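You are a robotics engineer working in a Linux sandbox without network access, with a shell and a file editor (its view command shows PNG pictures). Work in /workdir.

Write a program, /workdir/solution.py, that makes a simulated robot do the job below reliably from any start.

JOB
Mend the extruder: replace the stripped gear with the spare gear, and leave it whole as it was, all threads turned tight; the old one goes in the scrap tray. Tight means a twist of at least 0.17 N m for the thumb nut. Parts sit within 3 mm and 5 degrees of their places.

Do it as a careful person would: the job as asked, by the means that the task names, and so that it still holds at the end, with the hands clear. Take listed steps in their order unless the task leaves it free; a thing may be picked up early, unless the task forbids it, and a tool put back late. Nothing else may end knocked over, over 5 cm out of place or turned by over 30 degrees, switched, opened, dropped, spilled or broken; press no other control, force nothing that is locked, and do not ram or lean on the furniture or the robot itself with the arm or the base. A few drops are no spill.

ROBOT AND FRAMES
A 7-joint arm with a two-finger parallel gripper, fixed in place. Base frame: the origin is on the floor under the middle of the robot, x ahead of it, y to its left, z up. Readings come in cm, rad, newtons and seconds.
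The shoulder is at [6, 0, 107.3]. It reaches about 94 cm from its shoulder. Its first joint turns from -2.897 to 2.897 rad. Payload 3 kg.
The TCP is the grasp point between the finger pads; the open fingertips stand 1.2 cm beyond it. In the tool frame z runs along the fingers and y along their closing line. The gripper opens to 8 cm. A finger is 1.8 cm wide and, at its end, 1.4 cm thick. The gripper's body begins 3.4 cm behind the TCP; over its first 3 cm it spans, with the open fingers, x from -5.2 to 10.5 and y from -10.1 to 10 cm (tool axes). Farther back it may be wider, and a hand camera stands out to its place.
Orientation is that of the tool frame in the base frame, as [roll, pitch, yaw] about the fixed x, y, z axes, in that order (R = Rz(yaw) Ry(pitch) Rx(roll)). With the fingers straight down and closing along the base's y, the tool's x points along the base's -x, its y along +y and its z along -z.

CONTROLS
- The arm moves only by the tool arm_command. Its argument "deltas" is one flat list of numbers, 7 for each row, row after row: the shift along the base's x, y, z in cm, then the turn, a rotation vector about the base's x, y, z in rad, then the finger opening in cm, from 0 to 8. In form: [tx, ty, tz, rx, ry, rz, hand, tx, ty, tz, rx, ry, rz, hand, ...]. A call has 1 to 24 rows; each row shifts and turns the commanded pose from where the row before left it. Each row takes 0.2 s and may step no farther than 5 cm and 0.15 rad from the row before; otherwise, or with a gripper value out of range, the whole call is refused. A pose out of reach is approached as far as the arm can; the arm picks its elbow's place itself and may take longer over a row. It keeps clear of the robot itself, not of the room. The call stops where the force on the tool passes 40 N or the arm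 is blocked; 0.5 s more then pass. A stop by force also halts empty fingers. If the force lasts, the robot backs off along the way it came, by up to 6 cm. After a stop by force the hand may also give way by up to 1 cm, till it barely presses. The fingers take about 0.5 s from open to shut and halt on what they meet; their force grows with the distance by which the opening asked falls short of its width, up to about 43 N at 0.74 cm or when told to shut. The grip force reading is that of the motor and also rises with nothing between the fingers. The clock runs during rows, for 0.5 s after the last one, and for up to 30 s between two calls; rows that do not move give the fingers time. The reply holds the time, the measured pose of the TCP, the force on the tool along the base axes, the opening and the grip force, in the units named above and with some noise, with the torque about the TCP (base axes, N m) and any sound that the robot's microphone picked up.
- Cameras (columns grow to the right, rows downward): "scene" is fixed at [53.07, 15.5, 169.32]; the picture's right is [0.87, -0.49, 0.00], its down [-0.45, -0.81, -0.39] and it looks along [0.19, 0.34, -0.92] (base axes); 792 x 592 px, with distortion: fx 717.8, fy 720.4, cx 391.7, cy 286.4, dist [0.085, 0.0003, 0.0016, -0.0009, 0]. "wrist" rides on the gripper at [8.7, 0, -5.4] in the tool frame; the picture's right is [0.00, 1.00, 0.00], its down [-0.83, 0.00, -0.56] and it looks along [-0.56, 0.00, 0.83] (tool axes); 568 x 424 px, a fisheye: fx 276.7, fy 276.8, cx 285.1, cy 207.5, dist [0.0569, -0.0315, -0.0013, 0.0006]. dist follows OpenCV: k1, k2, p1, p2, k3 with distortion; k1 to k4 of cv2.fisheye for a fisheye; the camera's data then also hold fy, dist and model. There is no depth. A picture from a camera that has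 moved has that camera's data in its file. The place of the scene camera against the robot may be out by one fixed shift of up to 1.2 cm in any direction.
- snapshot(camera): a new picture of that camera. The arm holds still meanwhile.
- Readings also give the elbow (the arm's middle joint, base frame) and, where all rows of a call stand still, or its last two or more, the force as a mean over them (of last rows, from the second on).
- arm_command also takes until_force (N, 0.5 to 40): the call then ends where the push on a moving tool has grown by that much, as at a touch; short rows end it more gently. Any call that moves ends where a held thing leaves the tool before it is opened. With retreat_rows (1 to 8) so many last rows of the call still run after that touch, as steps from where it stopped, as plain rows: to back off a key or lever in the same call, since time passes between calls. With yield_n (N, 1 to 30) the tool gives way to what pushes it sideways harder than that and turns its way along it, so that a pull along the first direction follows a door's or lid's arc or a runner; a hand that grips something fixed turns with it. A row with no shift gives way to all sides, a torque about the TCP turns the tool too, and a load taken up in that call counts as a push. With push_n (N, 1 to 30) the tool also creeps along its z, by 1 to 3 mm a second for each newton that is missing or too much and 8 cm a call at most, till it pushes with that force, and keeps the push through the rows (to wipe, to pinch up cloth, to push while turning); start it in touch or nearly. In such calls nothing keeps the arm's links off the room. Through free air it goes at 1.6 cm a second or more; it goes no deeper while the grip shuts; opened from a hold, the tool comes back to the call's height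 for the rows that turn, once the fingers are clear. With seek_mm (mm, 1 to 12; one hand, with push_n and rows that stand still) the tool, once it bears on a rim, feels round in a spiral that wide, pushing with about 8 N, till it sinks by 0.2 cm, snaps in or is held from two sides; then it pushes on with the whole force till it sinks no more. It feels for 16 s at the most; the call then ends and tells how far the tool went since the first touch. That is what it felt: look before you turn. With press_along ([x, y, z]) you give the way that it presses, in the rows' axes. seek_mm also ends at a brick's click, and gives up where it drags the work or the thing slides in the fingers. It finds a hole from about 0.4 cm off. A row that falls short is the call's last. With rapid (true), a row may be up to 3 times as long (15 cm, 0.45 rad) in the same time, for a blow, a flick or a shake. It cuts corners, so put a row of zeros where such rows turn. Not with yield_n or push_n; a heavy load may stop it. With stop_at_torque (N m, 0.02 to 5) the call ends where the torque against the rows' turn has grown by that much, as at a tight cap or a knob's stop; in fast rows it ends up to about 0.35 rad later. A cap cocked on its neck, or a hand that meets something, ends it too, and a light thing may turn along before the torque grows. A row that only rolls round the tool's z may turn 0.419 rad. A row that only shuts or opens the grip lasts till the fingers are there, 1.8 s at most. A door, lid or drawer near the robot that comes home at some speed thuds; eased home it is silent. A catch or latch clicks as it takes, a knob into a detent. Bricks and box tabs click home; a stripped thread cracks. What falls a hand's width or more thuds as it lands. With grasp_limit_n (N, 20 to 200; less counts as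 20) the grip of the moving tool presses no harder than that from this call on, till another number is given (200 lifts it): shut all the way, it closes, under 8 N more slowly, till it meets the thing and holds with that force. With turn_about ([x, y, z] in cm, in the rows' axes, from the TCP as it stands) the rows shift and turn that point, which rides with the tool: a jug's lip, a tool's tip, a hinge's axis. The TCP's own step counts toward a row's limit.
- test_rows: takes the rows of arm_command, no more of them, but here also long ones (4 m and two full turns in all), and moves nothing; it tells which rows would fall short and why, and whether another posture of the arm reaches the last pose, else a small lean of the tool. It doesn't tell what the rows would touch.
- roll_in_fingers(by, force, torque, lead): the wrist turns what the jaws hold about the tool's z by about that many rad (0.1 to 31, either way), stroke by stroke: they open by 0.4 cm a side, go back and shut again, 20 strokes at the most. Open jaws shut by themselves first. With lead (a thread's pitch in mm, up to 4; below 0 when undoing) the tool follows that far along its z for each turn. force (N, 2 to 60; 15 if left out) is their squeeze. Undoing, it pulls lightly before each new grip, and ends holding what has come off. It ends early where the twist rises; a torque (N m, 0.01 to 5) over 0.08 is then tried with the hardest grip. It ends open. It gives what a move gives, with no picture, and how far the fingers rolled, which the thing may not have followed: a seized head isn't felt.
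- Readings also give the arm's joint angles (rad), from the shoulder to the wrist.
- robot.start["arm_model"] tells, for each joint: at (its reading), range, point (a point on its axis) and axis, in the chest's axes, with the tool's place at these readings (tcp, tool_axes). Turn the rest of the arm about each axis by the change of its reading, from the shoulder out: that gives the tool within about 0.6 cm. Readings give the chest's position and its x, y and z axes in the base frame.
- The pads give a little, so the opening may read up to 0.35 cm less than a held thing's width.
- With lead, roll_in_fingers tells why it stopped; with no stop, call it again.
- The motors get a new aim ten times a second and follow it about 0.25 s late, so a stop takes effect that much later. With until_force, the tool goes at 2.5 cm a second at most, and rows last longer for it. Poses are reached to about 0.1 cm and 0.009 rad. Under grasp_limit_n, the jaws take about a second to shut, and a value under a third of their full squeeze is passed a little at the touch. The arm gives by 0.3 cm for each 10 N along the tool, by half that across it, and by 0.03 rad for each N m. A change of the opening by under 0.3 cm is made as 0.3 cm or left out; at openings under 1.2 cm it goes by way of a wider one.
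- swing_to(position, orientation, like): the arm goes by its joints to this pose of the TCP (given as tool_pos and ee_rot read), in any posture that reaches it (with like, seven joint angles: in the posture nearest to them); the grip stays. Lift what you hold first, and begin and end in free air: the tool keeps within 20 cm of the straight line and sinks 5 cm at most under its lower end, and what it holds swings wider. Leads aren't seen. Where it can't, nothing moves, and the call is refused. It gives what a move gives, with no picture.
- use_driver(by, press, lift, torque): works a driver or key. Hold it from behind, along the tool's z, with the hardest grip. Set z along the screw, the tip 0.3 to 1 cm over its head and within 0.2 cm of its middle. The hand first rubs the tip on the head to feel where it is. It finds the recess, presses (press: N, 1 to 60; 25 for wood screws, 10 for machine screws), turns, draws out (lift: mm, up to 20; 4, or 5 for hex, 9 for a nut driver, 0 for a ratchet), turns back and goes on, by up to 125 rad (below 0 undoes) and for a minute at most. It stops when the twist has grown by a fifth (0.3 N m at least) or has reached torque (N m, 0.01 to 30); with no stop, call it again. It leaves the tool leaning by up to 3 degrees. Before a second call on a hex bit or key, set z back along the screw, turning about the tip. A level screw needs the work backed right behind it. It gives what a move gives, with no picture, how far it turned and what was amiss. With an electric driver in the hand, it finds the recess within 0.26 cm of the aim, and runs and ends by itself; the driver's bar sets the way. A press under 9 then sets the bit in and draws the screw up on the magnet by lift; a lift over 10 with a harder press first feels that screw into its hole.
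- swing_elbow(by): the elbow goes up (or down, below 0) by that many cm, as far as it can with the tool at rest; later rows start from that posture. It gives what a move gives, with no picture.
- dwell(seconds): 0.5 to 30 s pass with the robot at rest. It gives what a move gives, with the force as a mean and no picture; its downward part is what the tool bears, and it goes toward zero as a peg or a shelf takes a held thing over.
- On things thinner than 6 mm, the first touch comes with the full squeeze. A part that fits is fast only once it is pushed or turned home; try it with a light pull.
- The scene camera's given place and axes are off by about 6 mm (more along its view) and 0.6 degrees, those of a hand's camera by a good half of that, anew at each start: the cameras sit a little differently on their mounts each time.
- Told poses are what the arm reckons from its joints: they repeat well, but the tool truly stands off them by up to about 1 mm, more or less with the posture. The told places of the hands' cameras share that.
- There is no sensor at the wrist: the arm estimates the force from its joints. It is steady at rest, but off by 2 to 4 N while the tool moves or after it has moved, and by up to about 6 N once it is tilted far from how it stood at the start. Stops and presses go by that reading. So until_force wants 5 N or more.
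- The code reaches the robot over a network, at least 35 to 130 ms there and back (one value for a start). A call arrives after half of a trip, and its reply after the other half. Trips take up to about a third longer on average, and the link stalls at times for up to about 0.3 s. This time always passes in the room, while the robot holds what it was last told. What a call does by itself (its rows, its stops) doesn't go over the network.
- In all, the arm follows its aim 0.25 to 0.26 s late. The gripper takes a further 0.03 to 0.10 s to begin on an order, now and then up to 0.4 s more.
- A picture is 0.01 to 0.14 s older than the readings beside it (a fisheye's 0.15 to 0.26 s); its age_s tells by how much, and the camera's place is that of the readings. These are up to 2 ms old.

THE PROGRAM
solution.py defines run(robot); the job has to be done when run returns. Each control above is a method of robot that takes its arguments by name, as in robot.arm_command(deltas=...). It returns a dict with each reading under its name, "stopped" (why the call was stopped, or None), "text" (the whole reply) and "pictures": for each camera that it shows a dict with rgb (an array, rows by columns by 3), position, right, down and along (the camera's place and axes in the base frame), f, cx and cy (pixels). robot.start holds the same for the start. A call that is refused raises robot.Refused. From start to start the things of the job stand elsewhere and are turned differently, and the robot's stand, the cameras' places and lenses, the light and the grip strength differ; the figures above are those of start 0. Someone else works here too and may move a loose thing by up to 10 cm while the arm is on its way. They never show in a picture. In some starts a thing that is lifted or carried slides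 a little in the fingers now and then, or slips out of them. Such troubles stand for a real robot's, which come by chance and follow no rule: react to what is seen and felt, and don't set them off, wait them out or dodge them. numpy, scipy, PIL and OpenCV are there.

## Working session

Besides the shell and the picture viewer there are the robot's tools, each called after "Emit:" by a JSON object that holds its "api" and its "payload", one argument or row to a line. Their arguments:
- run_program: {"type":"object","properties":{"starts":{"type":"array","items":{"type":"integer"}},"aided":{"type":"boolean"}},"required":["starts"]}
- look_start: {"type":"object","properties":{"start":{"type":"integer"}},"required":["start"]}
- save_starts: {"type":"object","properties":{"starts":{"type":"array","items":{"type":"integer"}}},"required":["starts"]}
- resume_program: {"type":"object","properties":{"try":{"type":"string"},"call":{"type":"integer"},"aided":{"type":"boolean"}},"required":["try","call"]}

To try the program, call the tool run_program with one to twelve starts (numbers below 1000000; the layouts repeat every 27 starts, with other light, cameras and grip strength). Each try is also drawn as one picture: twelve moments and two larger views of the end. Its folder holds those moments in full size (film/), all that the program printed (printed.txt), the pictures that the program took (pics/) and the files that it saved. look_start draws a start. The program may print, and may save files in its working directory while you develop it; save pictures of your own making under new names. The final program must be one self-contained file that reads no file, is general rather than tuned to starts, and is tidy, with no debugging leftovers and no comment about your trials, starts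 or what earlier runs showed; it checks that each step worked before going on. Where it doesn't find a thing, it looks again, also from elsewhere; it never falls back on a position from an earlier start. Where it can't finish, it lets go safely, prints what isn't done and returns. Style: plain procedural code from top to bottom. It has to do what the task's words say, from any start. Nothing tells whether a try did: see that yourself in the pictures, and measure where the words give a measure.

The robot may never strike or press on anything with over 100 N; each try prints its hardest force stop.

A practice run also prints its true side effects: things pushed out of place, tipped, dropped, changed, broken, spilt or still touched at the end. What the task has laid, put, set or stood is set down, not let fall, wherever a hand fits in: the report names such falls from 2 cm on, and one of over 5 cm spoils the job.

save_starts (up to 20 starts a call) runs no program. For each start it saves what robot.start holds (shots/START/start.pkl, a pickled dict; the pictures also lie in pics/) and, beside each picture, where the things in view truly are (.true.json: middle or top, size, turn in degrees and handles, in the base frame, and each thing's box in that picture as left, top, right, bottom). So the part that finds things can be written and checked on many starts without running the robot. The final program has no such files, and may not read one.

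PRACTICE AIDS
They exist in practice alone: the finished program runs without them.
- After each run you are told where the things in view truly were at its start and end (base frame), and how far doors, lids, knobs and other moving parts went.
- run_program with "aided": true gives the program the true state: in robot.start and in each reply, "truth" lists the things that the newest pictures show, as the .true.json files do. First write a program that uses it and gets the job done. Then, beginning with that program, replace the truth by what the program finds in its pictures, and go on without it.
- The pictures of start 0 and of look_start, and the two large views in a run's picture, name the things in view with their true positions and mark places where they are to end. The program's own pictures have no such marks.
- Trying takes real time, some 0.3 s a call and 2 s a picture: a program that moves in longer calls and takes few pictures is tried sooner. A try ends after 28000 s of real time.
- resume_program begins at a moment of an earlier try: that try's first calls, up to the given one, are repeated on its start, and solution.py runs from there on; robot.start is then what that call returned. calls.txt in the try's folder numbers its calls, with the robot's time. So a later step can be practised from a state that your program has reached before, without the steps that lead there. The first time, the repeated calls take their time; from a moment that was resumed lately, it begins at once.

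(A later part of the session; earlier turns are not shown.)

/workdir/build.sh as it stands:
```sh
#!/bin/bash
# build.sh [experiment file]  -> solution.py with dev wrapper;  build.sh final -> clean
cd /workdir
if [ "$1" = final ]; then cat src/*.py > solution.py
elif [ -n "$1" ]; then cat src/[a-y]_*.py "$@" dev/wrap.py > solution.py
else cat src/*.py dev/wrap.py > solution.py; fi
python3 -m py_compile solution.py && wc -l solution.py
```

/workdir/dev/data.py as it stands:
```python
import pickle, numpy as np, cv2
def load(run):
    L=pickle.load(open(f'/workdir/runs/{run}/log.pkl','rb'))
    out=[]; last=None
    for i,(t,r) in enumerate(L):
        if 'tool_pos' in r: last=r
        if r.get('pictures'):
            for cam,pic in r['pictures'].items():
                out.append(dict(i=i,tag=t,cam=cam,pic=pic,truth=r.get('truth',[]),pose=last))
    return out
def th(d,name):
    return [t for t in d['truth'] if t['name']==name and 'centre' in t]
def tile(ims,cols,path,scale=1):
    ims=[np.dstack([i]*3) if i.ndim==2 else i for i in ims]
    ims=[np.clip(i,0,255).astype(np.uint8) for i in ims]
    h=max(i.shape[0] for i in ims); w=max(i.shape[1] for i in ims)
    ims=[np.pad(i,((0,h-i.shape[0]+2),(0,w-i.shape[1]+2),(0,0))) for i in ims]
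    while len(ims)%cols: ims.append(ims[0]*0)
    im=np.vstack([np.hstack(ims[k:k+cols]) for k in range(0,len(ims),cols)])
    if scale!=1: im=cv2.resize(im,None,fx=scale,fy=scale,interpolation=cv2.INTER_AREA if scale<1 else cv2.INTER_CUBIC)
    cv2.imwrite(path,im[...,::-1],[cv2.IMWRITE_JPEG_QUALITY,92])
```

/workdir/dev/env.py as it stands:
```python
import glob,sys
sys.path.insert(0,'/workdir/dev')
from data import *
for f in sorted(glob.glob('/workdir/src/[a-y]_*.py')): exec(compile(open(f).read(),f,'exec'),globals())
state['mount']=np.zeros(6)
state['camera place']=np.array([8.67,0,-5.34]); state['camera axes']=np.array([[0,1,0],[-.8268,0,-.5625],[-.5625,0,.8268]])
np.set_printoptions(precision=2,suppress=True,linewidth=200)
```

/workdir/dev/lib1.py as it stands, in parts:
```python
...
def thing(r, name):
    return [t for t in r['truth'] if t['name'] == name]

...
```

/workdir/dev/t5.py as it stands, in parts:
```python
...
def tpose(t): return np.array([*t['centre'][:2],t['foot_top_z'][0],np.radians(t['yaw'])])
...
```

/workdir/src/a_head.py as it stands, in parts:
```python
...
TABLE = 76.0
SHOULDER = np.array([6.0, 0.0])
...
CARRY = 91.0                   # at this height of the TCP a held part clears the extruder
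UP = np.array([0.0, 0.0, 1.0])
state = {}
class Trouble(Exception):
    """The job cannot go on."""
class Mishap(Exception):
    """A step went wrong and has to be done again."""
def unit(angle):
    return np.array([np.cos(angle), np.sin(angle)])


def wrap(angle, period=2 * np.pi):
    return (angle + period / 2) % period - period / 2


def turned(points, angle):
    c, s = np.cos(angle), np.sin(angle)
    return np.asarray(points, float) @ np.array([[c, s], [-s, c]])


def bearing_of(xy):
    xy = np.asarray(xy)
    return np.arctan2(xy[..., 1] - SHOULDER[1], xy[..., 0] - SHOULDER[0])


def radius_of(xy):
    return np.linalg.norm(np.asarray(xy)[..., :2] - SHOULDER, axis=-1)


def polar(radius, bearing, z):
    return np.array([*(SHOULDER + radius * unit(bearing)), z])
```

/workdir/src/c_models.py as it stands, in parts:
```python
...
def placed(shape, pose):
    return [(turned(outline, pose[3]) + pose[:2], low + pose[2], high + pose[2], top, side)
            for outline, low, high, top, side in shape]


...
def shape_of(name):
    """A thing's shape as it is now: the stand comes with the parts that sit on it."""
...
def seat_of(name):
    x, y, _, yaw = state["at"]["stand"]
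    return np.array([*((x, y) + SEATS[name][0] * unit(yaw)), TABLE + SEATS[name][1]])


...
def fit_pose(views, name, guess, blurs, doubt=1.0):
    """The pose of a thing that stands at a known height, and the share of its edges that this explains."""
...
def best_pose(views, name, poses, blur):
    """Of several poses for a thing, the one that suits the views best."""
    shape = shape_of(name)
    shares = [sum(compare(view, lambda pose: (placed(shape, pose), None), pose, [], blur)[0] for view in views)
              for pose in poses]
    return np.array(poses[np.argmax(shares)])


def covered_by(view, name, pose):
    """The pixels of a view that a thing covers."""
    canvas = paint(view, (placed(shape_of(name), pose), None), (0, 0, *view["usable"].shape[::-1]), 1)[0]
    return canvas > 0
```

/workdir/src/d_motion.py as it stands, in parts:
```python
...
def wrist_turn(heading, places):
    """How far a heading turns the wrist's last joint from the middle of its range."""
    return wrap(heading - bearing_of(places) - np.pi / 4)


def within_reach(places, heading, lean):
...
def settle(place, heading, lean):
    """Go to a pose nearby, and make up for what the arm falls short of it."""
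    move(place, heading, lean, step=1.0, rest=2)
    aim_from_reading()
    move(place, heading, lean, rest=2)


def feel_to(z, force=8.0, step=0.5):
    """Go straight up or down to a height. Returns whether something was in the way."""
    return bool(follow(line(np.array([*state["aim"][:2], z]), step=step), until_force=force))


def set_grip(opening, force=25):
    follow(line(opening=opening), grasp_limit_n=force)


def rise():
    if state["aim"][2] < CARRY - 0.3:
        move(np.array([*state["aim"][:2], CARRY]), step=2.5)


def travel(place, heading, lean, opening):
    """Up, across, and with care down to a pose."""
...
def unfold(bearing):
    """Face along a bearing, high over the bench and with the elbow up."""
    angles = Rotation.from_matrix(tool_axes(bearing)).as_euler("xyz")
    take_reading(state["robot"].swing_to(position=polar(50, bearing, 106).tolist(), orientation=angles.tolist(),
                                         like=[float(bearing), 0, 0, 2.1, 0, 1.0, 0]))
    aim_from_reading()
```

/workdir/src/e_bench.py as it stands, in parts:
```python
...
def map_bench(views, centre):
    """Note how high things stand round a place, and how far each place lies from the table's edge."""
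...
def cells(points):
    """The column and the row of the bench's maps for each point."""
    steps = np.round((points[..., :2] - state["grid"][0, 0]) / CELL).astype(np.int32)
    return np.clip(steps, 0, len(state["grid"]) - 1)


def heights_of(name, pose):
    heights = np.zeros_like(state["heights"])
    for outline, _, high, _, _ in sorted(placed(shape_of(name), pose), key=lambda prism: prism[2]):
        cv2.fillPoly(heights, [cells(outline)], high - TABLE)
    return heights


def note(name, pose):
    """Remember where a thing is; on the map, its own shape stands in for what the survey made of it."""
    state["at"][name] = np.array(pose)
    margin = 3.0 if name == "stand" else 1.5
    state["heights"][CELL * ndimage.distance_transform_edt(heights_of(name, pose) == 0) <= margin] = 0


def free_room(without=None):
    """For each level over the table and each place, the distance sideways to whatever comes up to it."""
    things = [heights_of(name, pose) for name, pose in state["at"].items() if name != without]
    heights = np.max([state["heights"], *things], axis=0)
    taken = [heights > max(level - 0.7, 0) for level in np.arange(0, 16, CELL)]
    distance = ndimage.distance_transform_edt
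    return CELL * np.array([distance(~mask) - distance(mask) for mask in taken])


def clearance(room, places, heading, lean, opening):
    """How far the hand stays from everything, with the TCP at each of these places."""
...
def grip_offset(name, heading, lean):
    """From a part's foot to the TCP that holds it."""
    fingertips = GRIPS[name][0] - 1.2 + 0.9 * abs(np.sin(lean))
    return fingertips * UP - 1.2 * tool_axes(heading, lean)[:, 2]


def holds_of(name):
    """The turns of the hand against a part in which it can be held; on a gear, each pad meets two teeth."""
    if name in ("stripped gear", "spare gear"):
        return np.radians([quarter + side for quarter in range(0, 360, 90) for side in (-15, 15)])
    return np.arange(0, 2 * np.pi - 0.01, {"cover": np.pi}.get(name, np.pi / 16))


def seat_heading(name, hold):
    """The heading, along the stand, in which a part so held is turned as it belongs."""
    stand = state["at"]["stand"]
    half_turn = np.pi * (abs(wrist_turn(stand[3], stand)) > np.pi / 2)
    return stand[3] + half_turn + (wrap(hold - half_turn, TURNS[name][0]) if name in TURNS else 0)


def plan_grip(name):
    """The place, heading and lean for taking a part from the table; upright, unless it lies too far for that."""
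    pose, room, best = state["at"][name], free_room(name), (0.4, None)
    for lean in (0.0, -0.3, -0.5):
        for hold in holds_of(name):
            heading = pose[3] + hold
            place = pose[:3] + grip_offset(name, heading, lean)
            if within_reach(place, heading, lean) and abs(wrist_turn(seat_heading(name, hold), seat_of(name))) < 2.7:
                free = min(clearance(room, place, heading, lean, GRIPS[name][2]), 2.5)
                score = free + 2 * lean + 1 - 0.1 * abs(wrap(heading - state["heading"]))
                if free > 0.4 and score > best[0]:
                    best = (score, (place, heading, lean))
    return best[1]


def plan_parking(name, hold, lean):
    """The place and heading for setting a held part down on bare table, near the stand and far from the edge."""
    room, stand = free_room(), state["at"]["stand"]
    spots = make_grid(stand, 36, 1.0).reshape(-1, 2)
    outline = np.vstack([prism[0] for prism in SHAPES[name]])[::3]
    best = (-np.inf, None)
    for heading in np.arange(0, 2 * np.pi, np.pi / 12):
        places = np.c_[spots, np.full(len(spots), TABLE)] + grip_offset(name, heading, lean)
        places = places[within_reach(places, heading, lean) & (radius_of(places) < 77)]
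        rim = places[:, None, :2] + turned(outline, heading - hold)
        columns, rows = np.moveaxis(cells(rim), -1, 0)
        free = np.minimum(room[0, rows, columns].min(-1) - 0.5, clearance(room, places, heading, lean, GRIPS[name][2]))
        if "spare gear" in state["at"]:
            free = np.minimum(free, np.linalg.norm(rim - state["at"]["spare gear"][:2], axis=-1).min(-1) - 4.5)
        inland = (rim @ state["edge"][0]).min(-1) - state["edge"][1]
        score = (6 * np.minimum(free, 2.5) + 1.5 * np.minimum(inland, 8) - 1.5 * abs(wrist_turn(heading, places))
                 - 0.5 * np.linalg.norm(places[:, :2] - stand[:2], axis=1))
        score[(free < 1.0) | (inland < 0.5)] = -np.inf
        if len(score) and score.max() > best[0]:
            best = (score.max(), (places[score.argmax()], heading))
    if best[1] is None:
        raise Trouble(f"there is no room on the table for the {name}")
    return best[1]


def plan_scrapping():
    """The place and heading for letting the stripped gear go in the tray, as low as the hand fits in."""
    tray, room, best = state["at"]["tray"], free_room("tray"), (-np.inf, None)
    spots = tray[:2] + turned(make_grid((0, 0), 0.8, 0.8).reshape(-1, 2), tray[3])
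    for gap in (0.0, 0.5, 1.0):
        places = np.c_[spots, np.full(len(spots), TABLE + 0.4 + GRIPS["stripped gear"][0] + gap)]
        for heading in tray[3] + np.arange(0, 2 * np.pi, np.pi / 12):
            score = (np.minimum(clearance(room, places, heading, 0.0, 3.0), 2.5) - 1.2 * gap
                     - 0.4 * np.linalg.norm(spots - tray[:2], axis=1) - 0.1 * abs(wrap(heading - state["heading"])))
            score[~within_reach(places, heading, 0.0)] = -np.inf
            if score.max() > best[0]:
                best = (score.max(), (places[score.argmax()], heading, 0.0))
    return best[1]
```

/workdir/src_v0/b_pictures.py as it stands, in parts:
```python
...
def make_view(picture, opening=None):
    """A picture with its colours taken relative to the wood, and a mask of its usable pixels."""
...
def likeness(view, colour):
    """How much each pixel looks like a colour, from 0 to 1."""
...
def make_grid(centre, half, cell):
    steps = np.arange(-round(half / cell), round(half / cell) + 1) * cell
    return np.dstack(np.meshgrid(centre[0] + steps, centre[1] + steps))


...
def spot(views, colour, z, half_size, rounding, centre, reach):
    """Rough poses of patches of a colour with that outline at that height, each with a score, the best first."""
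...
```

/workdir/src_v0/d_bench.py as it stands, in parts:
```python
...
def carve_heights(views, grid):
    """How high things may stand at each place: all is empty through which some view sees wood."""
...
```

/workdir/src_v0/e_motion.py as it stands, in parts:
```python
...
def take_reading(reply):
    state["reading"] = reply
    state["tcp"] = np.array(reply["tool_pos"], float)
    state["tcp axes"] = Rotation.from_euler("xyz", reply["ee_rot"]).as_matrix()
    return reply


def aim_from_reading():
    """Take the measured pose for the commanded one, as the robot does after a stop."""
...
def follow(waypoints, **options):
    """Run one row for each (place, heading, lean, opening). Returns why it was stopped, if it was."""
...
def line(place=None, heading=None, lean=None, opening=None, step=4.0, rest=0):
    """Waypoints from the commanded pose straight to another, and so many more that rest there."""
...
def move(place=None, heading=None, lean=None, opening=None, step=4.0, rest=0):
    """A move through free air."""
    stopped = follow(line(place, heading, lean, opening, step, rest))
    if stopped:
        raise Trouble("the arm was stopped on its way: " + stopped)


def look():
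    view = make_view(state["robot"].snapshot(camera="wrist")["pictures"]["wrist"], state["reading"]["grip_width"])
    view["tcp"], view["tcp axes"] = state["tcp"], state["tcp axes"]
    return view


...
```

```bash
cd /workdir && cat > src/f_finding.py <<'E'

# ---------------------------------------------------------------- finding things

def survey(bearing):
    """Five pictures of the bench round a bearing."""
    rise()
    views = []
    for side, radius, lean in ((0.36, 62, -0.35), (0, 48, -0.2), (-0.36, 62, -0.35), (-0.13, 68, -0.4), (0.13, 68, -0.4)):
        move(polar(radius, bearing + side, 106), bearing + side, lean, rest=3)
        views.append(look())
    return views


def calibrate(stand):
    """Look at the stand from five sides, and find its pose together with the error of the camera's mount."""
    bearing, shape, views = bearing_of(stand), shape_of("stand"), []
    for turn, lean, z, back in ((0, -0.2, 96, 1), (-1.25, 0, 92, 1), (0, 0, 92, 0), (1.25, 0, 92, 1), (1.25, -0.2, 96, 2)):
        move(polar(min(radius_of(stand) - back, 77 + 15 * lean), bearing, z), bearing + turn, lean, rest=3)
        views.append(look())
    both_ways = [fit_pose(views, "stand", stand + (0, 0, 0, turn), (8, 8, 5, 5))[0] for turn in (0, np.pi)]
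    values, shares = fit(views, lambda values: (placed(shape, values[:4]), values[4:]),
                         [*best_pose(views, "stand", both_ways, 5), 0, 0, 0, 0, 0, 0],
                         [0.03, 0.03, 0, 0.004, 0.03, 0.03, 0.04, 0.002, 0.002, 0.004],
                         [1, 1, 1, 0.1, 0.3, 0.3, 0.6, 0.006, 0.006, 0.006], (3.5, 3.5, 2, 2, 1.2, 1.2, 1.2))
    if shares.min() < 0.4:
        return []
    state["at"]["stand"], state["mount"] = values[:4], values[4:]
    return views


def get_to_know_bench():
    """Find the stand, calibrate the hand camera on it, and map what is round it."""
    scene = make_view(state["robot"].start["pictures"]["scene"])
    bearings = [bearing_of(pose) for pose, _ in spot([scene], *PATCHES["stand"], SHOULDER, 100)[:1]]
    bearings += [0.8, 0.1, 1.5, -0.6, -1.3]
    for _ in range(8):
        bearing = bearings.pop(0) if bearings else 0.4
        unfold(bearing)
        views = survey(bearing)
        for stand, score in spot(views, *PATCHES["stand"], polar(68, bearing, TABLE), 35)[:1]:
            if score > 0.25 and abs(wrap(bearing_of(stand) - bearing)) > 0.2:
                bearings.insert(0, bearing_of(stand))
            elif score > 0.25:
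                close_views = calibrate(stand)
                if close_views:
                    map_bench(views + close_views, stand)
                if state["edge"]:
                    for name in ("spare gear", "tray"):
                        pick_out(views, name)
                    return
                bearings.insert(0, bearing_of(stand) + 0.05)
    raise Trouble("the extruder was not found")


def is_another(name, pose):
    """Whether a place is that of some other thing."""
    return any(other != name and np.linalg.norm(pose[:2] - place[:2]) < (4.0 if other == "stand" else 1.2)
               for other, place in state["at"].items())


def pick_out(views, name, tried=()):
    """Take the likeliest place of a thing in a survey for its place, until a close look tells."""
    best = 0.2
    for pose, score in spot(views, *PATCHES[name], state["grid"].mean((0, 1)), 45):
        score -= 0.3 * sum(np.linalg.norm(pose[:2] - place[:2]) < 2 for place in tried)
        on_table = pose[:2] @ state["edge"][0] > state["edge"][1] - 2.5
        if score > best and on_table and radius_of(pose) < 92 and not is_another(name, pose):
            best, state["at"][name] = score, pose
    return name in state["at"]


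def held_pose(view):
    """Where the held part ought to be when a view is taken."""
    heading = view["hand"][3]
    return np.array([*(view["hand"][:3] - grip_offset(state["held"], heading, state["lean"])), heading - state["hold"]])


def shows_colour(view, name, pose):
    covered = covered_by(view, name, pose) & (view["usable"] > 0)
    return covered.sum() > 40 and likeness(view, PATCHES[name][0])[covered].mean() > 0.15


def sight(view, name):
    """Note where a close view shows a thing, at or near its last place. Returns whether it does."""
    if state["held"]:
        hidden = ndimage.binary_dilation(covered_by(view, state["held"], held_pose(view)), iterations=6)
        view = dict(view, usable=view["usable"] * ~hidden)
    last = state["at"][name]
    period, step = TURNS.get(name, (1, 1))
    for rough in [last] + [pose for pose, _ in spot([view], *PATCHES[name], last, 12)]:
        pose = fit_pose([view], name, rough, (6, 4, 3.5))[0]
        if rough is not last or step < 0.1:
            pose = best_pose([view], name, [pose + (0, 0, 0, turn) for turn in np.arange(0, period, step)], 1.5)
        pose, share = fit_pose([view], name, pose, (2, 2, 1.2, 1.2))
        if share > 0.4 and shows_colour(view, name, pose) and not is_another(name, pose):
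            note(name, pose)
            return True
    return False


def find(name):
    """See a thing from straight above; where it is not at its last place, survey the bench for it."""
    tried = []
    for aside in (0.0, 0.15, -0.3, 0.3, -0.15, None):
        if name in state["at"]:
            last = state["at"][name]
            travel(polar(np.clip(radius_of(last) - 3, 40, 76), bearing_of(last), CARRY), bearing_of(last), 0.0, None)
            if sight(look(), name):
                return
            tried.append(state["at"].pop(name))
        if aside is not None:
            centre = state["grid"].mean((0, 1))
            views = survey(bearing_of(centre) + aside)
            map_bench(views, centre)
            pick_out(views, name, tried)
    raise Trouble(f"the {name} was not found")

E
cat > src/g_handling.py <<'E'

# ---------------------------------------------------------------- handling the parts

STROKE = 2.6                   # of the wrist, in turning a nut
LEAD = 0.1 / (2 * np.pi)       # of the nuts' thread, for each rad


def over_seat(name, hold):
    """Bring the hand over a part's seat, as the hand camera shows that from there. Returns its view."""
    seen = False
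    for _ in range(6):
        place = np.array([*seat_of(name)[:2], CARRY])
        heading = bearing_of(place) + hold if "nut" in name else seat_heading(name, hold)
        if seen and np.linalg.norm(place - state["tcp"]) < 0.6:
            settle(place, heading, 0.0)
            return seen
        travel(place, heading, 0.0, None if state["held"] else GRIPS[name][2])
        view = look()
        seen = sight(view, "stand") and view
        if not seen:
            find("stand")
    raise Mishap("the extruder does not stay in its place")


def grasp(name, place, force=25):
    """From over a part, go down round it and shut the fingers."""
    heading, lean = state["heading"], state["lean"]
    if feel_to(place[2]):
        raise Mishap(f"the fingers met something on their way to the {name}")
    settle(place, heading, lean)
    set_grip(0, force)
    if abs(state["reading"]["grip_width"] - GRIPS[name][1]) > 0.2:
        raise Mishap(f"the fingers did not get hold of the {name}")


def let_go(name):
    state["held"] = None
    set_grip(GRIPS[name][2])


def nut_stroke(turn, **options):
    """Turn the held nut along its thread. Returns why that was stopped, if it was."""
    place = state["aim"] + turn * LEAD * UP
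    return follow(line(place, state["heading"] + turn, **options.pop("pace", {"turn": 0.38})), **options)


def regrip_nut(name, heading, force):
    set_grip(GRIPS[name][2] - 0.2)
    move(np.array([*seat_of(name)[:2], state["aim"][2]]), heading, 0.0, turn=0.38, rest=1)
    set_grip(0, force)
    if abs(state["reading"]["grip_width"] - GRIPS[name][1]) > 0.2:
        raise Mishap(f"the fingers lost the {name}")


def undo_nut(name):
    """Turn the gripped nut, stroke by stroke, until it follows a light pull."""
    first = state["heading"]
    for _ in range(30):
        if nut_stroke(STROKE):
            raise Mishap(f"the {name} jammed")
        threaded, before = state["aim"], state["tcp"][2]
        move(threaded + 0.14 * UP, rest=2)
        if state["tcp"][2] - before > 0.085 and not feel_to(threaded[2] + 0.5, 5, 0.1):
            return
        move(threaded)
        state["raised"][name] = threaded[2] - seat_of(name)[2] - GRIPS[name][0]
        regrip_nut(name, first, 30)
    raise Trouble(f"the {name} does not come off")


def do_up_nut(name):
    """Run the gripped nut down its stud, and turn it until it has twice stood a twist well over that asked."""
    first, firm = bearing_of(seat_of(name)) + STROKE / 2, 0
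    for _ in range(36):
        if firm == 0:
            stopped = nut_stroke(-STROKE, stop_at_torque=0.25)
        else:
            stopped = nut_stroke(-0.8, stop_at_torque=0.33, pace={"turn": 0.05})
        if stopped and "torque" not in stopped:
            raise Mishap(f"the {name} jammed")
        firm = firm + 1 if stopped else 0
        state["raised"][name] = max(state["aim"][2] - seat_of(name)[2] - GRIPS[name][0], 0)
        if firm == 3:
            return
        if state["aim"][2] < seat_of(name)[2] + GRIPS[name][0]:
            state["aim"][2] = state["aim"][2]
        regrip_nut(name, first, 200 if firm else 30)
    raise Trouble(f"the {name} does not come tight")


def take_off(name):
    hold = -STROKE / 2 if "nut" in name else holds_of(name)[0]
    if name == "cover":
        hold = wrap(seat_heading("spacer", 0) - state["at"]["stand"][3])
    over_seat(name, hold)
    grasp(name, seat_of(name) + (GRIPS[name][0] + state["raised"].get(name, 0)) * UP, 30)
    if "nut" in name:
        undo_nut(name)
    state["hold"] = state["heading"] - state["at"]["stand"][3] - state["fitted"].pop(name)
    state["held"] = name
    if feel_to(CARRY, 12):
        raise Mishap(f"the {name} sticks on its way up")


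def pick_up(name):
    find(name)
    for _ in range(5):
        plan = plan_grip(name)
        if plan is None:
            raise Trouble(f"the hand cannot get at the {name}")
        place, heading, lean = plan
        if np.linalg.norm(place + 6 * UP - state["tcp"]) < 0.5 and abs(wrap(heading - state["heading"])) < 0.1:
            settle(place + 6 * UP, heading, lean)
            grasp(name, place)
            state.update(held=name, hold=heading - state["at"].pop(name)[3])
            state["gripped"] = shift_in_hand(look())
            return
        travel(place + 6 * UP, heading, lean, GRIPS[name][2])
        if not sight(look(), name):
            break
    raise Mishap(f"the {name} is not where it was")


def shift_in_hand(view):
    """How far the held part is from where it ought to be: along the heading, upward and turned; and how well it fits."""
    pose, shape, ahead = held_pose(view), SHAPES[state["held"]], unit(view["hand"][3])
    values, shares = fit([view], lambda values: (placed(shape, pose + (*(values[0] * ahead), *values[1:])), None),
                         [0, 0, 0], [0.025, 0.025, 0.01], [0.3, 0.3, 0.05], (4, 3.5, 2, 2, 1.2, 1.2))
    return np.array([*values, shares[0]])


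def park(name):
    """Set the held part down on bare table."""
    lean = state["lean"] if abs(state["lean"]) > 0.1 else 0.0
    place, heading = plan_parking(name, state["hold"], lean)
    travel(place + 6 * UP, heading, lean, None)
    if not feel_to(place[2] + 0.8):
        feel_to(place[2] - 0.6, 5, 0.2)
    if state["tcp"][2] > place[2] + 0.7:
        raise Mishap("something lies where the part was to be set down")
    let_go(name)
    note(name, [*(place - grip_offset(name, heading, lean)), heading - state["hold"]])
    move(state["aim"] + 6 * UP, step=2.0, rest=3)
    if not sight(look(), name):
        find(name)


def scrap(name):
    """Lay the held gear in the tray."""
    find("tray")
    place, heading, lean = plan_scrapping()
    travel(place + 6 * UP, heading, lean, None)
    tray = state["at"]["tray"]
    if not sight(look(), "tray") or np.linalg.norm(state["at"]["tray"][:2] - tray[:2]) > 0.5:
        raise Mishap("the tray has moved")
    if not feel_to(place[2] + 0.5):
        feel_to(place[2] - 0.3, 5, 0.2)
    if state["tcp"][2] > place[2] + 0.9:
        raise Mishap("the hand does not get down to the tray")
    let_go(name)
    rise()


def thread_on(name):
    """From over its seat, feel the held part down its axle or stud, and its teeth into mesh."""
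    heading, nut = state["heading"], "nut" in name
    home = seat_of(name) + (GRIPS[name][0] + 0.6 * nut) * UP
    tip = TABLE + (11.0 if nut or name == "cover" else 9.8) + GRIPS[name][0]
    misses = [(0, 0), (0.08, 0), (-0.08, 0), (0, 0.08), (0, -0.08), (0.16, 0), (-0.16, 0)]
    turns = [0, 1, -1, 2, -2, 3, -3]
    pitch = 2 * np.pi / (28 if name == "spare gear" else 32)
    feel_to(tip + 0.4)
    while misses and turns:
        settle(np.array([*(home[:2] + turned(misses[0], heading)), state["aim"][2]]), heading + turns[0] * pitch / 7, 0.0)
        feel_to(home[2] - 0.35, 6, 0.25)
        short = state["tcp"][2] - home[2]
        if short < 0.2:
            return turns[0] * pitch / 7
        (turns if "gear" in name and short < 1.3 else misses).pop(0)
        move(np.array([*state["aim"][:2], state["aim"][2] + 0.35]))
    return None


def put_on(name):
    """Put the held part in its place on the extruder."""
    turn = None
    if abs(state["lean"]) < 0.1:
        view = over_seat(name, STROKE / 2 if "nut" in name else state["hold"])
        state["carried"] = shift_in_hand(view)
        turn = thread_on(name)
    if turn is None:
        feel_to(CARRY, 12)
        park(name)
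        raise Mishap(f"the {name} has to be gripped anew")
    state["fitted"][name], state["held"] = turn, None
    if "nut" in name:
        do_up_nut(name)
    let_go(name)
    rise()


def recover():
    """After a mishap, see what the hand still holds and get it clear."""
    name = state["held"]
    if name and state["reading"]["grip_width"] < GRIPS[name][1] - 0.6:
        state["held"] = None
        state["at"][name] = np.array([*state["tcp"][:2], TABLE, state["heading"] - state["hold"]])
    if not state["held"] and state["opening"] == 0:
        set_grip(min(state["reading"]["grip_width"] + 1.2, 8))
    feel_to(max(CARRY, state["aim"][2]), 15)


def bring(name, deliver):
    """Take a part from wherever it is and deliver it, beginning again after any mishap."""
    for _ in range(6):
        try:
            if name in state["fitted"]:
                take_off(name)
            elif state["held"] != name:
                pick_up(name)
            return deliver(name)
        except Mishap as mishap:
            print(f"Trying again: {mishap}.")
            recover()
    raise Trouble(f"the {name} could not be brought to its place")


def drag_stand(goal):
    """Slide the whole extruder over the table by its cover."""
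    over_seat("cover", wrap(seat_heading("spacer", 0) - state["at"]["stand"][3]))
    grasp("cover", seat_of("cover") + GRIPS["cover"][0] * UP, 30)
    move(state["aim"] + (*(goal[:2] - state["at"]["stand"][:2]), 0), step=0.3, rest=2)
    let_go("cover")
    state["at"]["stand"][:2] = goal[:2]
    find("stand")

E
cat > src/z_run.py <<'E'

# ---------------------------------------------------------------- the job

def begin(robot):
    state.clear()
    state.update(robot=robot, mount=np.zeros(6), opening=8.0, held=None, edge=None, at={}, raised={})
    state["fitted"] = {name: 0.0 for name in SEATS if name != "spare gear"}
    take_reading(robot.start)
    aim_from_reading()
    camera = robot.start["pictures"]["wrist"]
    state["camera place"] = (np.array(camera["position"]) - state["tcp"]) @ state["tcp axes"]
    state["camera axes"] = np.array([camera["right"], camera["down"], camera["along"]]) @ state["tcp axes"]


def mend():
    get_to_know_bench()
    for name in ("tray", "spare gear"):
        find(name)
    home = state["at"]["stand"].copy()
    too_far = max(radius_of(seat_of(name)) for name in ("first nut", "second nut")) - 79.0
    if too_far > 0.5:
        drag_stand(polar(radius_of(home) - too_far, bearing_of(home), TABLE))
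    in_the_way = ["first nut", "second nut", "cover", "spacer", "bearing", "drive gear"]
    for name in in_the_way:
        bring(name, park)
    bring("stripped gear", scrap)
    for name in ["spare gear", *reversed(in_the_way)]:
        bring(name, put_on)
    if too_far > 0.5:
        drag_stand(home)
    move(polar(55, bearing_of(home), 104), bearing_of(home), 0.0)


def run(robot):
    begin(robot)
    try:
        mend()
        print("The extruder is mended.")
    except (Trouble, Mishap) as trouble:
        print(f"The job is not done: {trouble}.")
E
cat > dev/wrap.py <<'E'

# ======== dev wrapper
import pickle as _pk, time as _time, traceback as _tb, sys as _sys, copy as _copy
LOG = []; _out = []
NM = {'first nut': 'thumb nut', 'second nut': 'thumb nut', 'cover': 'gear cover', 'spacer': 'axle spacer', 'bearing': 'thrust bearing', 'tray': 'scrap tray', 'stand': 'extruder stand'}
def _stack():
    f = _sys._getframe(2); names = []
    while f:
        n = f.f_code.co_name
        if n in globals() and not n.startswith('_') and n not in ('run', 'mend', 'follow', 'bring'): names.append(n + (':' + f.f_locals['name'] if isinstance(f.f_locals.get('name'), str) and n in ('take_off', 'pick_up', 'park', 'scrap', 'put_on', 'find') else ''))
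        f = f.f_back
    return '/'.join(names[::-1])
def _say(*a):
    _out.append('%d %.0fs ' % (len(LOG) - 1, state['reading']['time_s']) + ' '.join(str(x) for x in a))
def _snap_state():
    return _copy.deepcopy({k: v for k, v in state.items() if k not in ('robot', 'reading', 'grid', 'heights')})
class Proxy:
    def __init__(s, robot):
        s._r = robot; s.start = robot.start; s.Refused = robot.Refused; LOG.append(('start', robot.start)); s.truth = robot.start.get('truth', [])
    def __getattr__(s, name):
        f = getattr(s._r, name)
        def call(**kw):
            r = f(**kw)
            q = dict(r); q['call'] = (name, kw); q.pop('text', None)
            if name == 'snapshot':
                q['state'] = _snap_state()
                q['pictures'] = {c: dict(p, rgb=cv2.imencode('.png', p['rgb'])[1]) for c, p in r['pictures'].items()}
            for k in ('chest position', 'chest axes'): q.pop(k, None)
            LOG.append((_stack(), q))
            if r.get('truth'): s.truth = r['truth']
            odd = {k: v for k, v in r.items() if k not in _KNOWN}
            if odd or (r.get('stopped') and 'grew' not in r['stopped'] and "row's line" not in r['stopped']): _say('!!', LOG[-1][0], r.get('stopped'), odd)
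            return r
        return call
_KNOWN = ['stopped', 'text', 'time_s', 'tool_pos', 'ee_rot', 'ft_force', 'torque', 'grip_width', 'finger_force', 'joint angles', 'elbow', "joints allow a turn about the tool's z of", 'chest position', 'chest axes', 'truth', 'pictures', 'mean force', 'stops so far']
def truth(name, near=None):
    T = [t for t in state['robot'].truth if t['name'] == NM.get(name, name) and 'centre' in t]
    if not T: return None
    t = min(T, key=lambda t: 0 if near is None else np.linalg.norm(np.array(t['centre'][:2]) - near[:2]))
    return np.array([*t['centre'][:2], t['foot_top_z'][0], np.radians(t['yaw']), t.get('tilt', 0)])
def _spy(fn, after):
    f = globals()[fn]
    def _w(*a, **k):
        r = f(*a, **k); after(r, *a, **k); return r
    globals()[fn] = _w
_last = {}
def _a_fit(r, views, name, guess, blurs, *a): _last['share'] = r[1]
def _a_sight(r, view, name):
    p = state['at'][name]; t = truth(name, p)
    e = '' if t is None else 'err %s yaw %.1f tilt %s' % (turned(p[:2] - t[:2], -view['hand'][3]).round(2), np.degrees(wrap(p[3] - t[3], TURNS.get(name, (1e-9,))[0])), t[4])
    _say('sight', name, 'OK' if r else 'FAILED', 'z %.0f share %.2f' % (view['hand'][2], _last['share']), p.round(2), e)
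def _a_hand(r, view):
    p = held_pose(view); t = truth(state['held'], p)
    e = '' if t is None else 'true %s dz %.2f yaw %.1f tilt %s' % (turned(t[:2] - p[:2], -view['hand'][3]).round(2), t[2] - p[2], np.degrees(wrap(t[3] - p[3], TURNS.get(state['held'], (1e-9,))[0])), t[4])
    _say('inhand', state['held'], np.round(r, 2), e)
_spy('fit_pose', _a_fit); _spy('sight', _a_sight); _spy('shift_in_hand', _a_hand)
_spy('calibrate', lambda r, s: _say('calib', len(r), (state['mount'] * [1, 1, 1, 1e3, 1e3, 1e3]).round(2)))
_spy('feel_to', lambda r, z, *a: r and _say('touch', _stack(), 'goal %.2f' % z, state['tcp'], state['reading']['ft_force']))
_spy('plan_parking', lambda r, *a: _say('parking', a[0], r[0].round(1), '%.2f' % r[1]))
for _n in ('take_off', 'pick_up', 'park', 'scrap', 'put_on', 'undo_nut', 'do_up_nut', 'thread_on'):
    _spy(_n, lambda r, name, _n=_n: _say('done', _n, name, r if r is not None else '', state['tcp']))
_print = print
def print(*a):
    _say('>>', *a); _print(*a)
_run = run
def run(robot):
    np.set_printoptions(precision=2, suppress=True, linewidth=200)
    t0 = _time.time()
    try:
        _run(Proxy(robot))
    finally:
        _pk.dump(LOG, open('log.pkl', 'wb')); open('trace.txt', 'w').write('\n'.join(_out) + '\n')
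        _print('real %.0f cpu %.0f sim %.0f calls %d' % (_time.time() - t0, _time.process_time(), state['reading']['time_s'], len(LOG)))
E
python3 - <<'E'
p='/workdir/dev/data.py'; s=open(p).read()
s=s.replace("""                out.append(dict(i=i,tag=t,cam=cam,pic=pic,truth=r.get('truth',[]),pose=last))""","""                if pic['rgb'].ndim<3: pic=dict(pic,rgb=cv2.imdecode(pic['rgb'],1))
                out.append(dict(i=i,tag=t,cam=cam,pic=pic,truth=r.get('truth',[]),pose=last,state=r.get('state')))""")
open(p,'w').write(s)
E
./build.sh
```

```text
1165 solution.py
```

```bash
cd /workdir && wc -l src/* dev/wrap.py && cd dev && cat > t6.py <<'E'
exec(open('t5.py').read().split("if __name__")[0])
ims=[]
for run in sys.argv[1:]:
    D=load(run); t0=time.time()
    state.update(held=None,edge=None,at={},raised={},heading=0.7,lean=0); state['fitted']={p:0 for p in SEATS if p!='spare gear'}
    V=[make_view(d['pic'],8) for d in D if d['tag'] in('survey','calib')]
    T={}
    for d in D:
        for t in d['truth']:
            if t['name'] in NM and 'centre' in t: T.setdefault(NM[t['name']],tpose(t))
    state['at']['stand']=T['stand']
    map_bench(V,T['stand']); raw=carve_heights(V,state['grid'])
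    for n in('spare gear','tray'):
        pick_out(V[:5],n); e=state['at'][n][:2]-T[n][:2] if n in T else None
        note(n,T.get(n,state['at'][n])); print(run,n,e,end=' ')
    print('map %.1fs'%(time.time()-t0),end=' '); t0=time.time()
    for n in ["first nut", "second nut", "cover", "spacer", "bearing", "drive gear"]:
        p,h=plan_parking(n,0,0.); del state['fitted'][n]; note(n,[*p[:2],76,h])
    room=free_room(); g=plan_grip('spare gear'); s=plan_scrapping()
    print('plan %.1fs'%(time.time()-t0),'spare lean',g and g[2],g and '%.1f'%clearance(free_room('spare gear'),*g,3.4),'scrap z %.1f clear %.1f'%(s[0][2],clearance(free_room('tray'),*s,3.0)))
    H=np.max([state['heights']]+[heights_of(n,p) for n,p in state['at'].items()],0)
    im=cv2.applyColorMap(np.clip(H*18,0,255).astype(np.uint8),cv2.COLORMAP_TURBO)[...,::-1].copy()
    im[abs(state['grid']@state['edge'][0]-state['edge'][1])<.3]=255
    im=cv2.resize(im,None,fx=2,fy=2,interpolation=cv2.INTER_NEAREST)
    for pl in (g,s):
        if pl: cv2.polylines(im,[cells(pl[0][:2]+turned([(4,10),(-4,10),(-4,2),(-10,0),(-4,-2),(-4,-10),(4,-10)],pl[1]))*2],True,(255,255,255))
    ims.append(im[::-1])
tile(ims,4,'/tmp/m.jpg')
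E
python3 t6.py 011_start{1,3,4,5,6,7,8,9} 010_start{0,13,16,17,23,25}
```

```text
   52 src/a_head.py
  129 src/b_pictures.py
  216 src/c_models.py
  130 src/d_motion.py
  172 src/e_bench.py
  117 src/f_finding.py
  236 src/g_handling.py
   40 src/z_run.py
   73 dev/wrap.py
 1165 total
011_start1 spare gear [0.1 0.4] 011_start1 tray [ 0.5 -0.2] map 2.2s plan 2.5s spare lean 0.0 5.7 scrap z 78.8 clear 2.5
011_start3 spare gear [ 0.3 -0.2] 011_start3 tray [-0.4  0.5] map 1.9s plan 2.2s spare lean 0.0 3.5 scrap z 78.8 clear 5.0
011_start4 spare gear [0.2 0.3] 011_start4 tray [0.3 0.5] map 1.9s plan 2.0s spare lean 0.0 2.1 scrap z 78.8 clear 2.2
011_start5 spare gear [-0.2 -0.5] 011_start5 tray [ 0.1 -0.6] map 1.9s plan 2.2s spare lean 0.0 6.0 scrap z 78.8 clear 2.5
011_start6 spare gear [-0.  -0.6] 011_start6 tray [-0.  -0.3] map 2.0s plan 2.5s spare lean 0.0 2.5 scrap z 78.8 clear 2.5
011_start7 spare gear [-0.9 -0.4] 011_start7 tray [-0.6  0.1] map 2.1s plan 2.5s spare lean 0.0 1.6 scrap z 79.3 clear 2.2
011_start8 spare gear [-0.1 -0.1] 011_start8 tray [-0.1 -0.2] map 2.0s plan 2.1s spare lean 0.0 3.2 scrap z 78.8 clear 2.5
011_start9 spare gear [-0.  -0.2] 011_start9 tray [0.2 0.2] map 1.9s plan 2.1s spare lean 0.0 3.5 scrap z 78.8 clear 2.1
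010_start0 spare gear [-0.3 -0.2] 010_start0 tray [0.5 0.1] map 1.9s plan 2.2s spare lean -0.5 2.0 scrap z 78.8 clear 2.5
010_start13 spare gear [-0.4  0.5] 010_start13 tray [0.1 0.4] map 1.8s plan 2.1s spare lean 0.0 4.5 scrap z 78.8 clear 2.2
010_start16 spare gear [-0.1  0.5] 010_start16 tray [-0.2  0.4] map 1.7s plan 2.4s spare lean 0.0 4.5 scrap z 78.8 clear 3.6
010_start17 spare gear [ 0.5 -0.1] 010_start17 tray [0.7 0.1] map 1.9s Traceback (most recent call last):
  File "/workdir/dev/t6.py", line 18, in <module>
    p,h=plan_parking(n,0,0.); del state['fitted'][n]; note(n,[*p[:2],76,h])
        ~~~~~~~~~~~~^^^^^^^^
  File "/workdir/src/e_bench.py", line 155, in plan_parking
    raise Trouble(f"there is no room on the table for the {name}")
Trouble: there is no room on the table for the cover
```

```bash
cd /workdir/dev && python3 - <<'E'
s=open('t6.py').read()
s=s.replace("        p,h=plan_parking(n,0,0.); del state['fitted'][n]; note(n,[*p[:2],76,h])","""        try: p,h=plan_parking(n,0,0.); del state['fitted'][n]; note(n,[*p[:2],76,h])
        except Trouble as e: print(e)""")
open('t6.py','w').write(s)
E
python3 t6.py 011_start{1,3,4,7} 010_start{0,13,16,17,23,25} 011_start{8,9} | cut -c1-200 | tail -7
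```

```text
010_start17 spare gear [ 0.5 -0.1] 010_start17 tray [0.7 0.1] map 2.0s there is no room on the table for the cover
there is no room on the table for the drive gear
plan 2.2s spare lean -0.5 1.6 scrap z 78.8 clear 2.0
010_start23 spare gear [ 0.  -0.1] 010_start23 tray [ 0. -0.] map 1.8s plan 2.1s spare lean -0.3 2.0 scrap z 78.8 clear 2.1
010_start25 spare gear [-0.1 -0.8] 010_start25 tray [ 0.2 -0.3] map 2.0s plan 2.7s spare lean 0.0 2.0 scrap z 78.8 clear 2.5
011_start8 spare gear [-0.1 -0.1] 011_start8 tray [-0.1 -0.2] map 2.1s plan 2.2s spare lean 0.0 3.2 scrap z 78.8 clear 2.5
011_start9 spare gear [-0.  -0.2] 011_start9 tray [0.2 0.2] map 2.1s plan 2.2s spare lean 0.0 3.5 scrap z 78.8 clear 2.1
```

View /tmp/m.jpg

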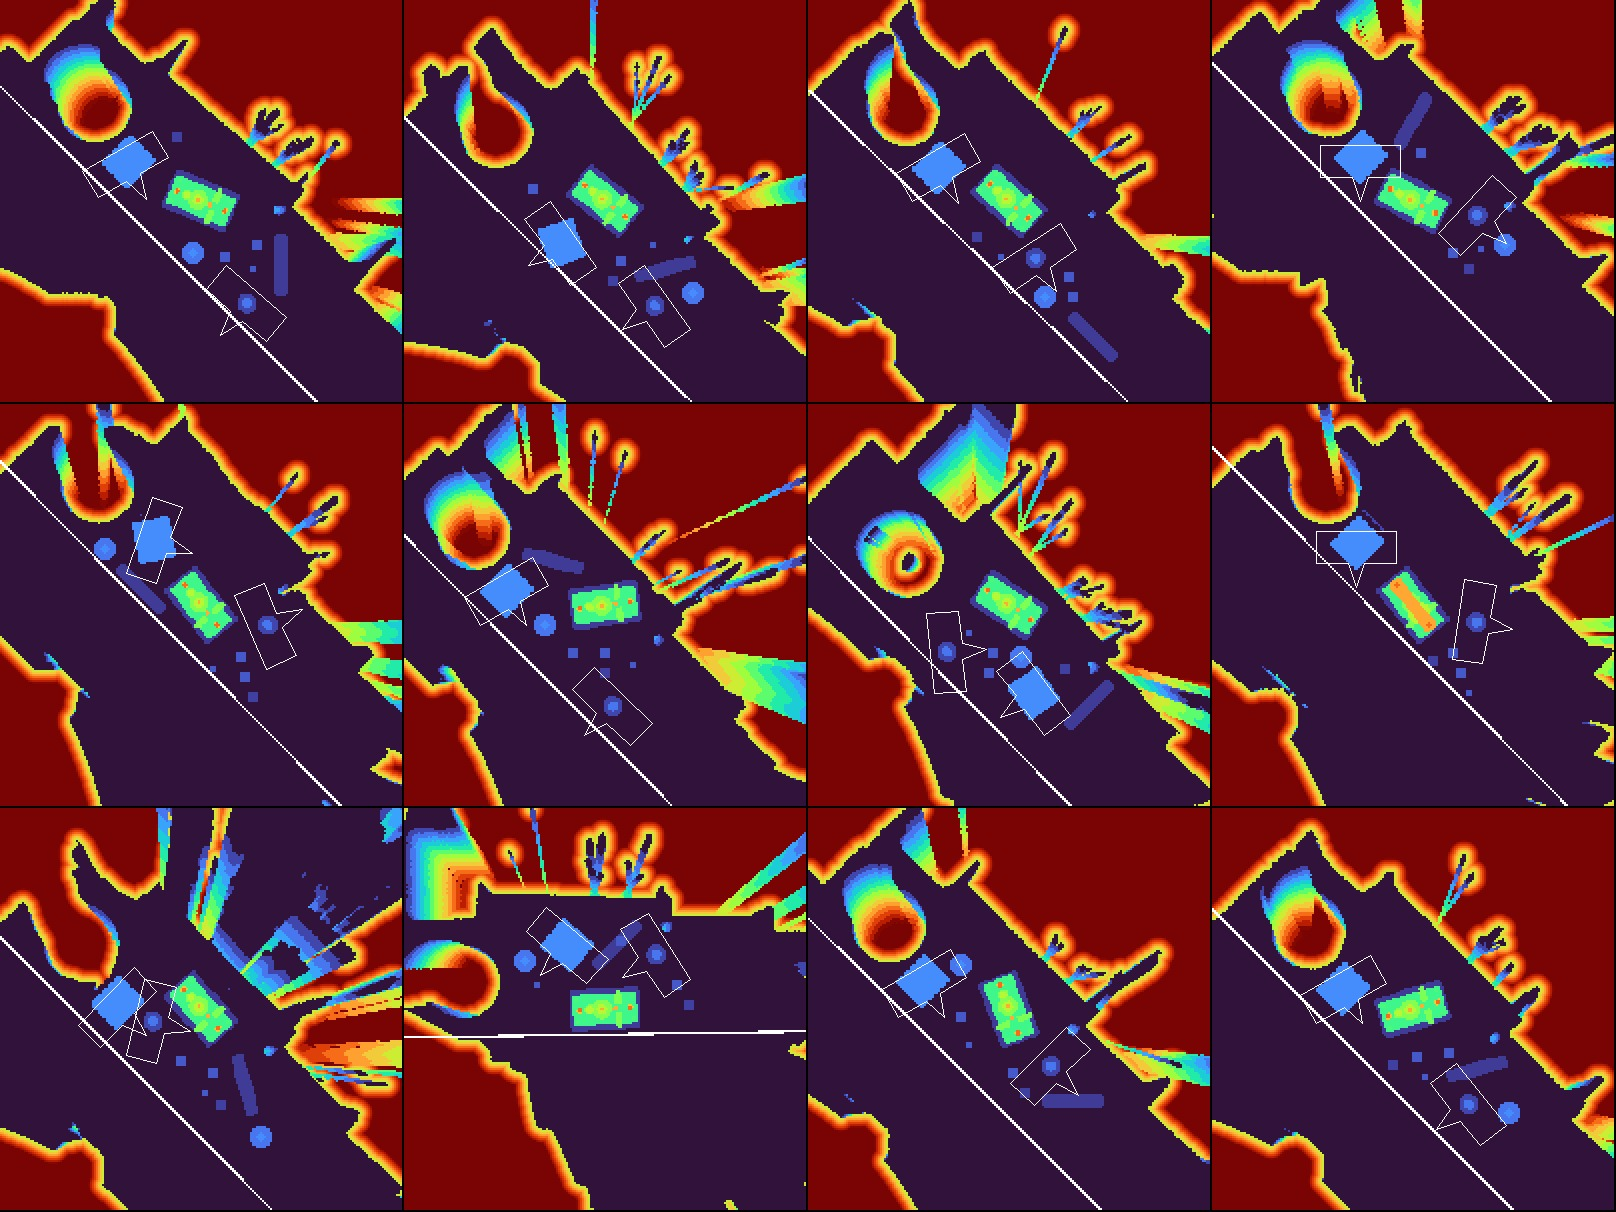

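```bash
cd /workdir && python3 - <<'E'
p='/workdir/src/e_bench.py'; s=open(p).read()
a=s.index('def plan_parking'); b=s.index('def plan_scrapping')
s=s[:a]+'''def best_parking(name, hold, lean, booked):
    """The place and heading for setting a part down on bare table, near the stand and far from the edge, or None.

    It leaves room for the fingers round the spare gear, and round the booked places of other parts.
    """
    things = {**state["at"], **booked}
    room, stand, best = free_room(things), things["stand"], (-np.inf, None)
    spots = make_grid(stand, 40, 1.0).reshape(-1, 2)
    outline = np.vstack([prism[0] for prism in SHAPES[name]])[::3]
    for heading in np.arange(0, 2 * np.pi, np.pi / 12):
        places = np.c_[spots, np.full(len(spots), TABLE)] + grip_offset(name, heading, lean)
        places = places[within_reach(places, heading, lean) & (radius_of(places) < 78.3)]
        rim = places[:, None, :2] + turned(outline, heading - hold)
        columns, rows = np.moveaxis(cells(rim), -1, 0)
        free = np.minimum(room[0, rows, columns].min(-1), clearance(room, places, heading, lean, GRIPS[name][2]))
        for other in things.keys() & {"spare gear", *booked}:
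            free = np.minimum(free, np.linalg.norm(rim - things[other][:2], axis=-1).min(-1) - GRIPS[other][2] / 2 - 2)
        inland = (rim @ state["edge"][0]).min(-1) - state["edge"][1]
        score = (6 * np.minimum(free, 2.5) + 1.5 * np.minimum(inland, 8) - 1.5 * abs(wrist_turn(heading, places))
                 - 0.5 * np.linalg.norm(places[:, :2] - stand[:2], axis=1) - 2 * np.maximum(radius_of(places) - 75, 0))
        score[(free < 1.0) | (inland < -0.5)] = -np.inf
        if len(score) and score.max() > best[0]:
            best = (score.max(), (places[score.argmax()], heading))
    return best[1]


def plan_parking(name, hold, lean):
    """Where to set the held part down; the large parts that are yet to come off get their places first."""
    booked = {}
    for large in ("cover", "drive gear"):
        plan = large in state["fitted"] and best_parking(large, 0.0, 0.0, booked)
        if plan:
            booked[large] = np.array([*plan[0][:2], TABLE, plan[1]])
    plan = best_parking(name, hold, lean, booked) or best_parking(name, hold, lean, {})
    if plan is None:
        raise Trouble(f"there is no room on the table for the {name}")
    return plan


'''+s[b:]
s=s.replace('''def free_room(without=None):
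    """For each level over the table and each place, the distance sideways to whatever comes up to it."""
    things = [heights_of(name, pose) for name, pose in state["at"].items() if name != without]
    heights = np.max([state["heights"], *things], axis=0)
''','''def free_room(things, without=None):
    """For each level over the table and each place, the distance sideways to whatever comes up to it."""
    heights = np.max([state["heights"], *(heights_of(name, things[name]) for name in things.keys() - {without})], axis=0)
''')
s=s.replace('free_room(name), (0.4','free_room(state["at"], name), (0.4').replace('free_room("tray")','free_room(state["at"], "tray")')
open(p,'w').write(s)
s=open('dev/t6.py').read()
s=s.replace("room=free_room(); ","").replace("free_room('","free_room(state['at'],'").replace("try: p,h=plan_parking(n,0,0.); del state['fitted'][n];","try: del state['fitted'][n]; p,h=plan_parking(n,0,0.);")
open('dev/t6.py','w').write(s)
E
cd dev; python3 t6.py 011_start{4,7} 010_start{0,17} | cut -c1-200 | tail -7
```

```text
011_start4 spare gear [0.2 0.3] 011_start4 tray [0.3 0.5] map 2.0s plan 5.1s spare lean 0.0 2.1 scrap z 78.8 clear 2.2
011_start7 spare gear [-0.9 -0.4] 011_start7 tray [-0.6  0.1] map 1.8s plan 6.6s spare lean 0.0 1.6 scrap z 79.3 clear 2.2
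010_start0 spare gear [-0.3 -0.2] 010_start0 tray [0.5 0.1] map 1.8s plan 5.4s spare lean -0.5 2.0 scrap z 78.8 clear 2.5
010_start17 spare gear [ 0.5 -0.1] 010_start17 tray [0.7 0.1] map 1.6s plan 4.9s spare lean -0.5 1.6 scrap z 78.8 clear 2.0
```

View /tmp/m.jpg

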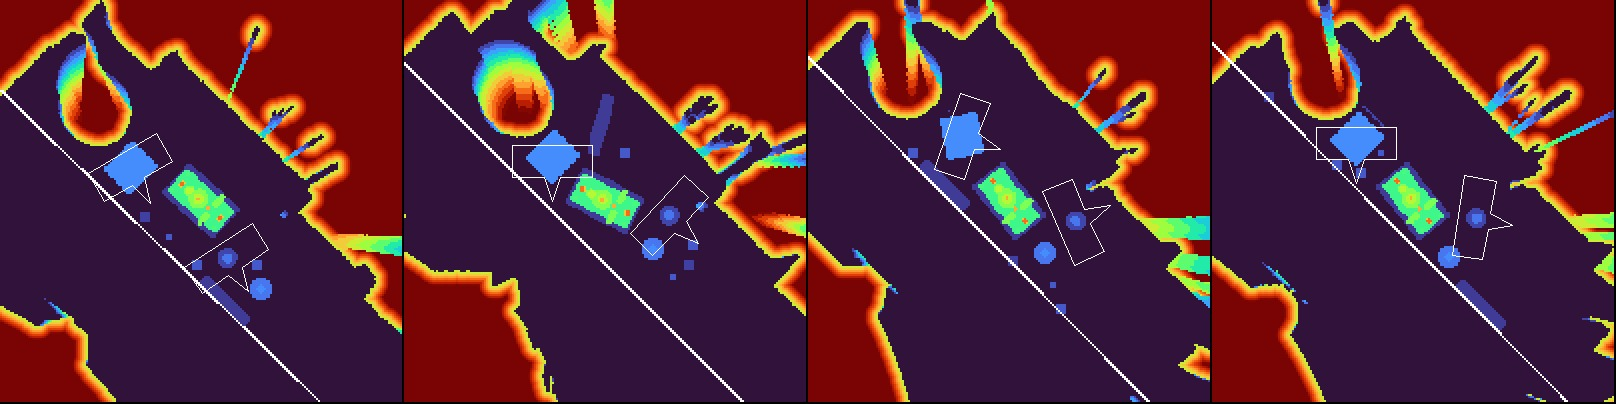

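```bash
cd /workdir/dev && python3 - <<'E'
s=open('t6.py').read()
s=s.replace("""    for n in ["first nut",""","""    g=plan_grip('spare gear')
    if g[2]:
        hold=g[1]-state['at'].pop('spare gear')[3]; p,h=plan_parking('spare gear',hold,g[2]); note('spare gear',[*(p-grip_offset('spare gear',h,g[2])),h-hold])
    for n in ["first nut",""")
open('t6.py','w').write(s)
E
python3 t6.py 010_start{0,17,23} | cut -c1-200 | tail -7
```

```text
010_start0 spare gear [-0.3 -0.2] 010_start0 tray [0.5 0.1] map 1.8s plan 6.8s spare lean 0.0 2.1 scrap z 78.8 clear 2.5
010_start17 spare gear [ 0.5 -0.1] 010_start17 tray [0.7 0.1] map 1.6s there is no room on the table for the drive gear
plan 6.5s spare lean -0.3 2.5 scrap z 78.8 clear 2.0
010_start23 spare gear [ 0.  -0.1] 010_start23 tray [ 0. -0.] map 1.4s plan 5.4s spare lean 0.0 3.5 scrap z 78.8 clear 2.1
```

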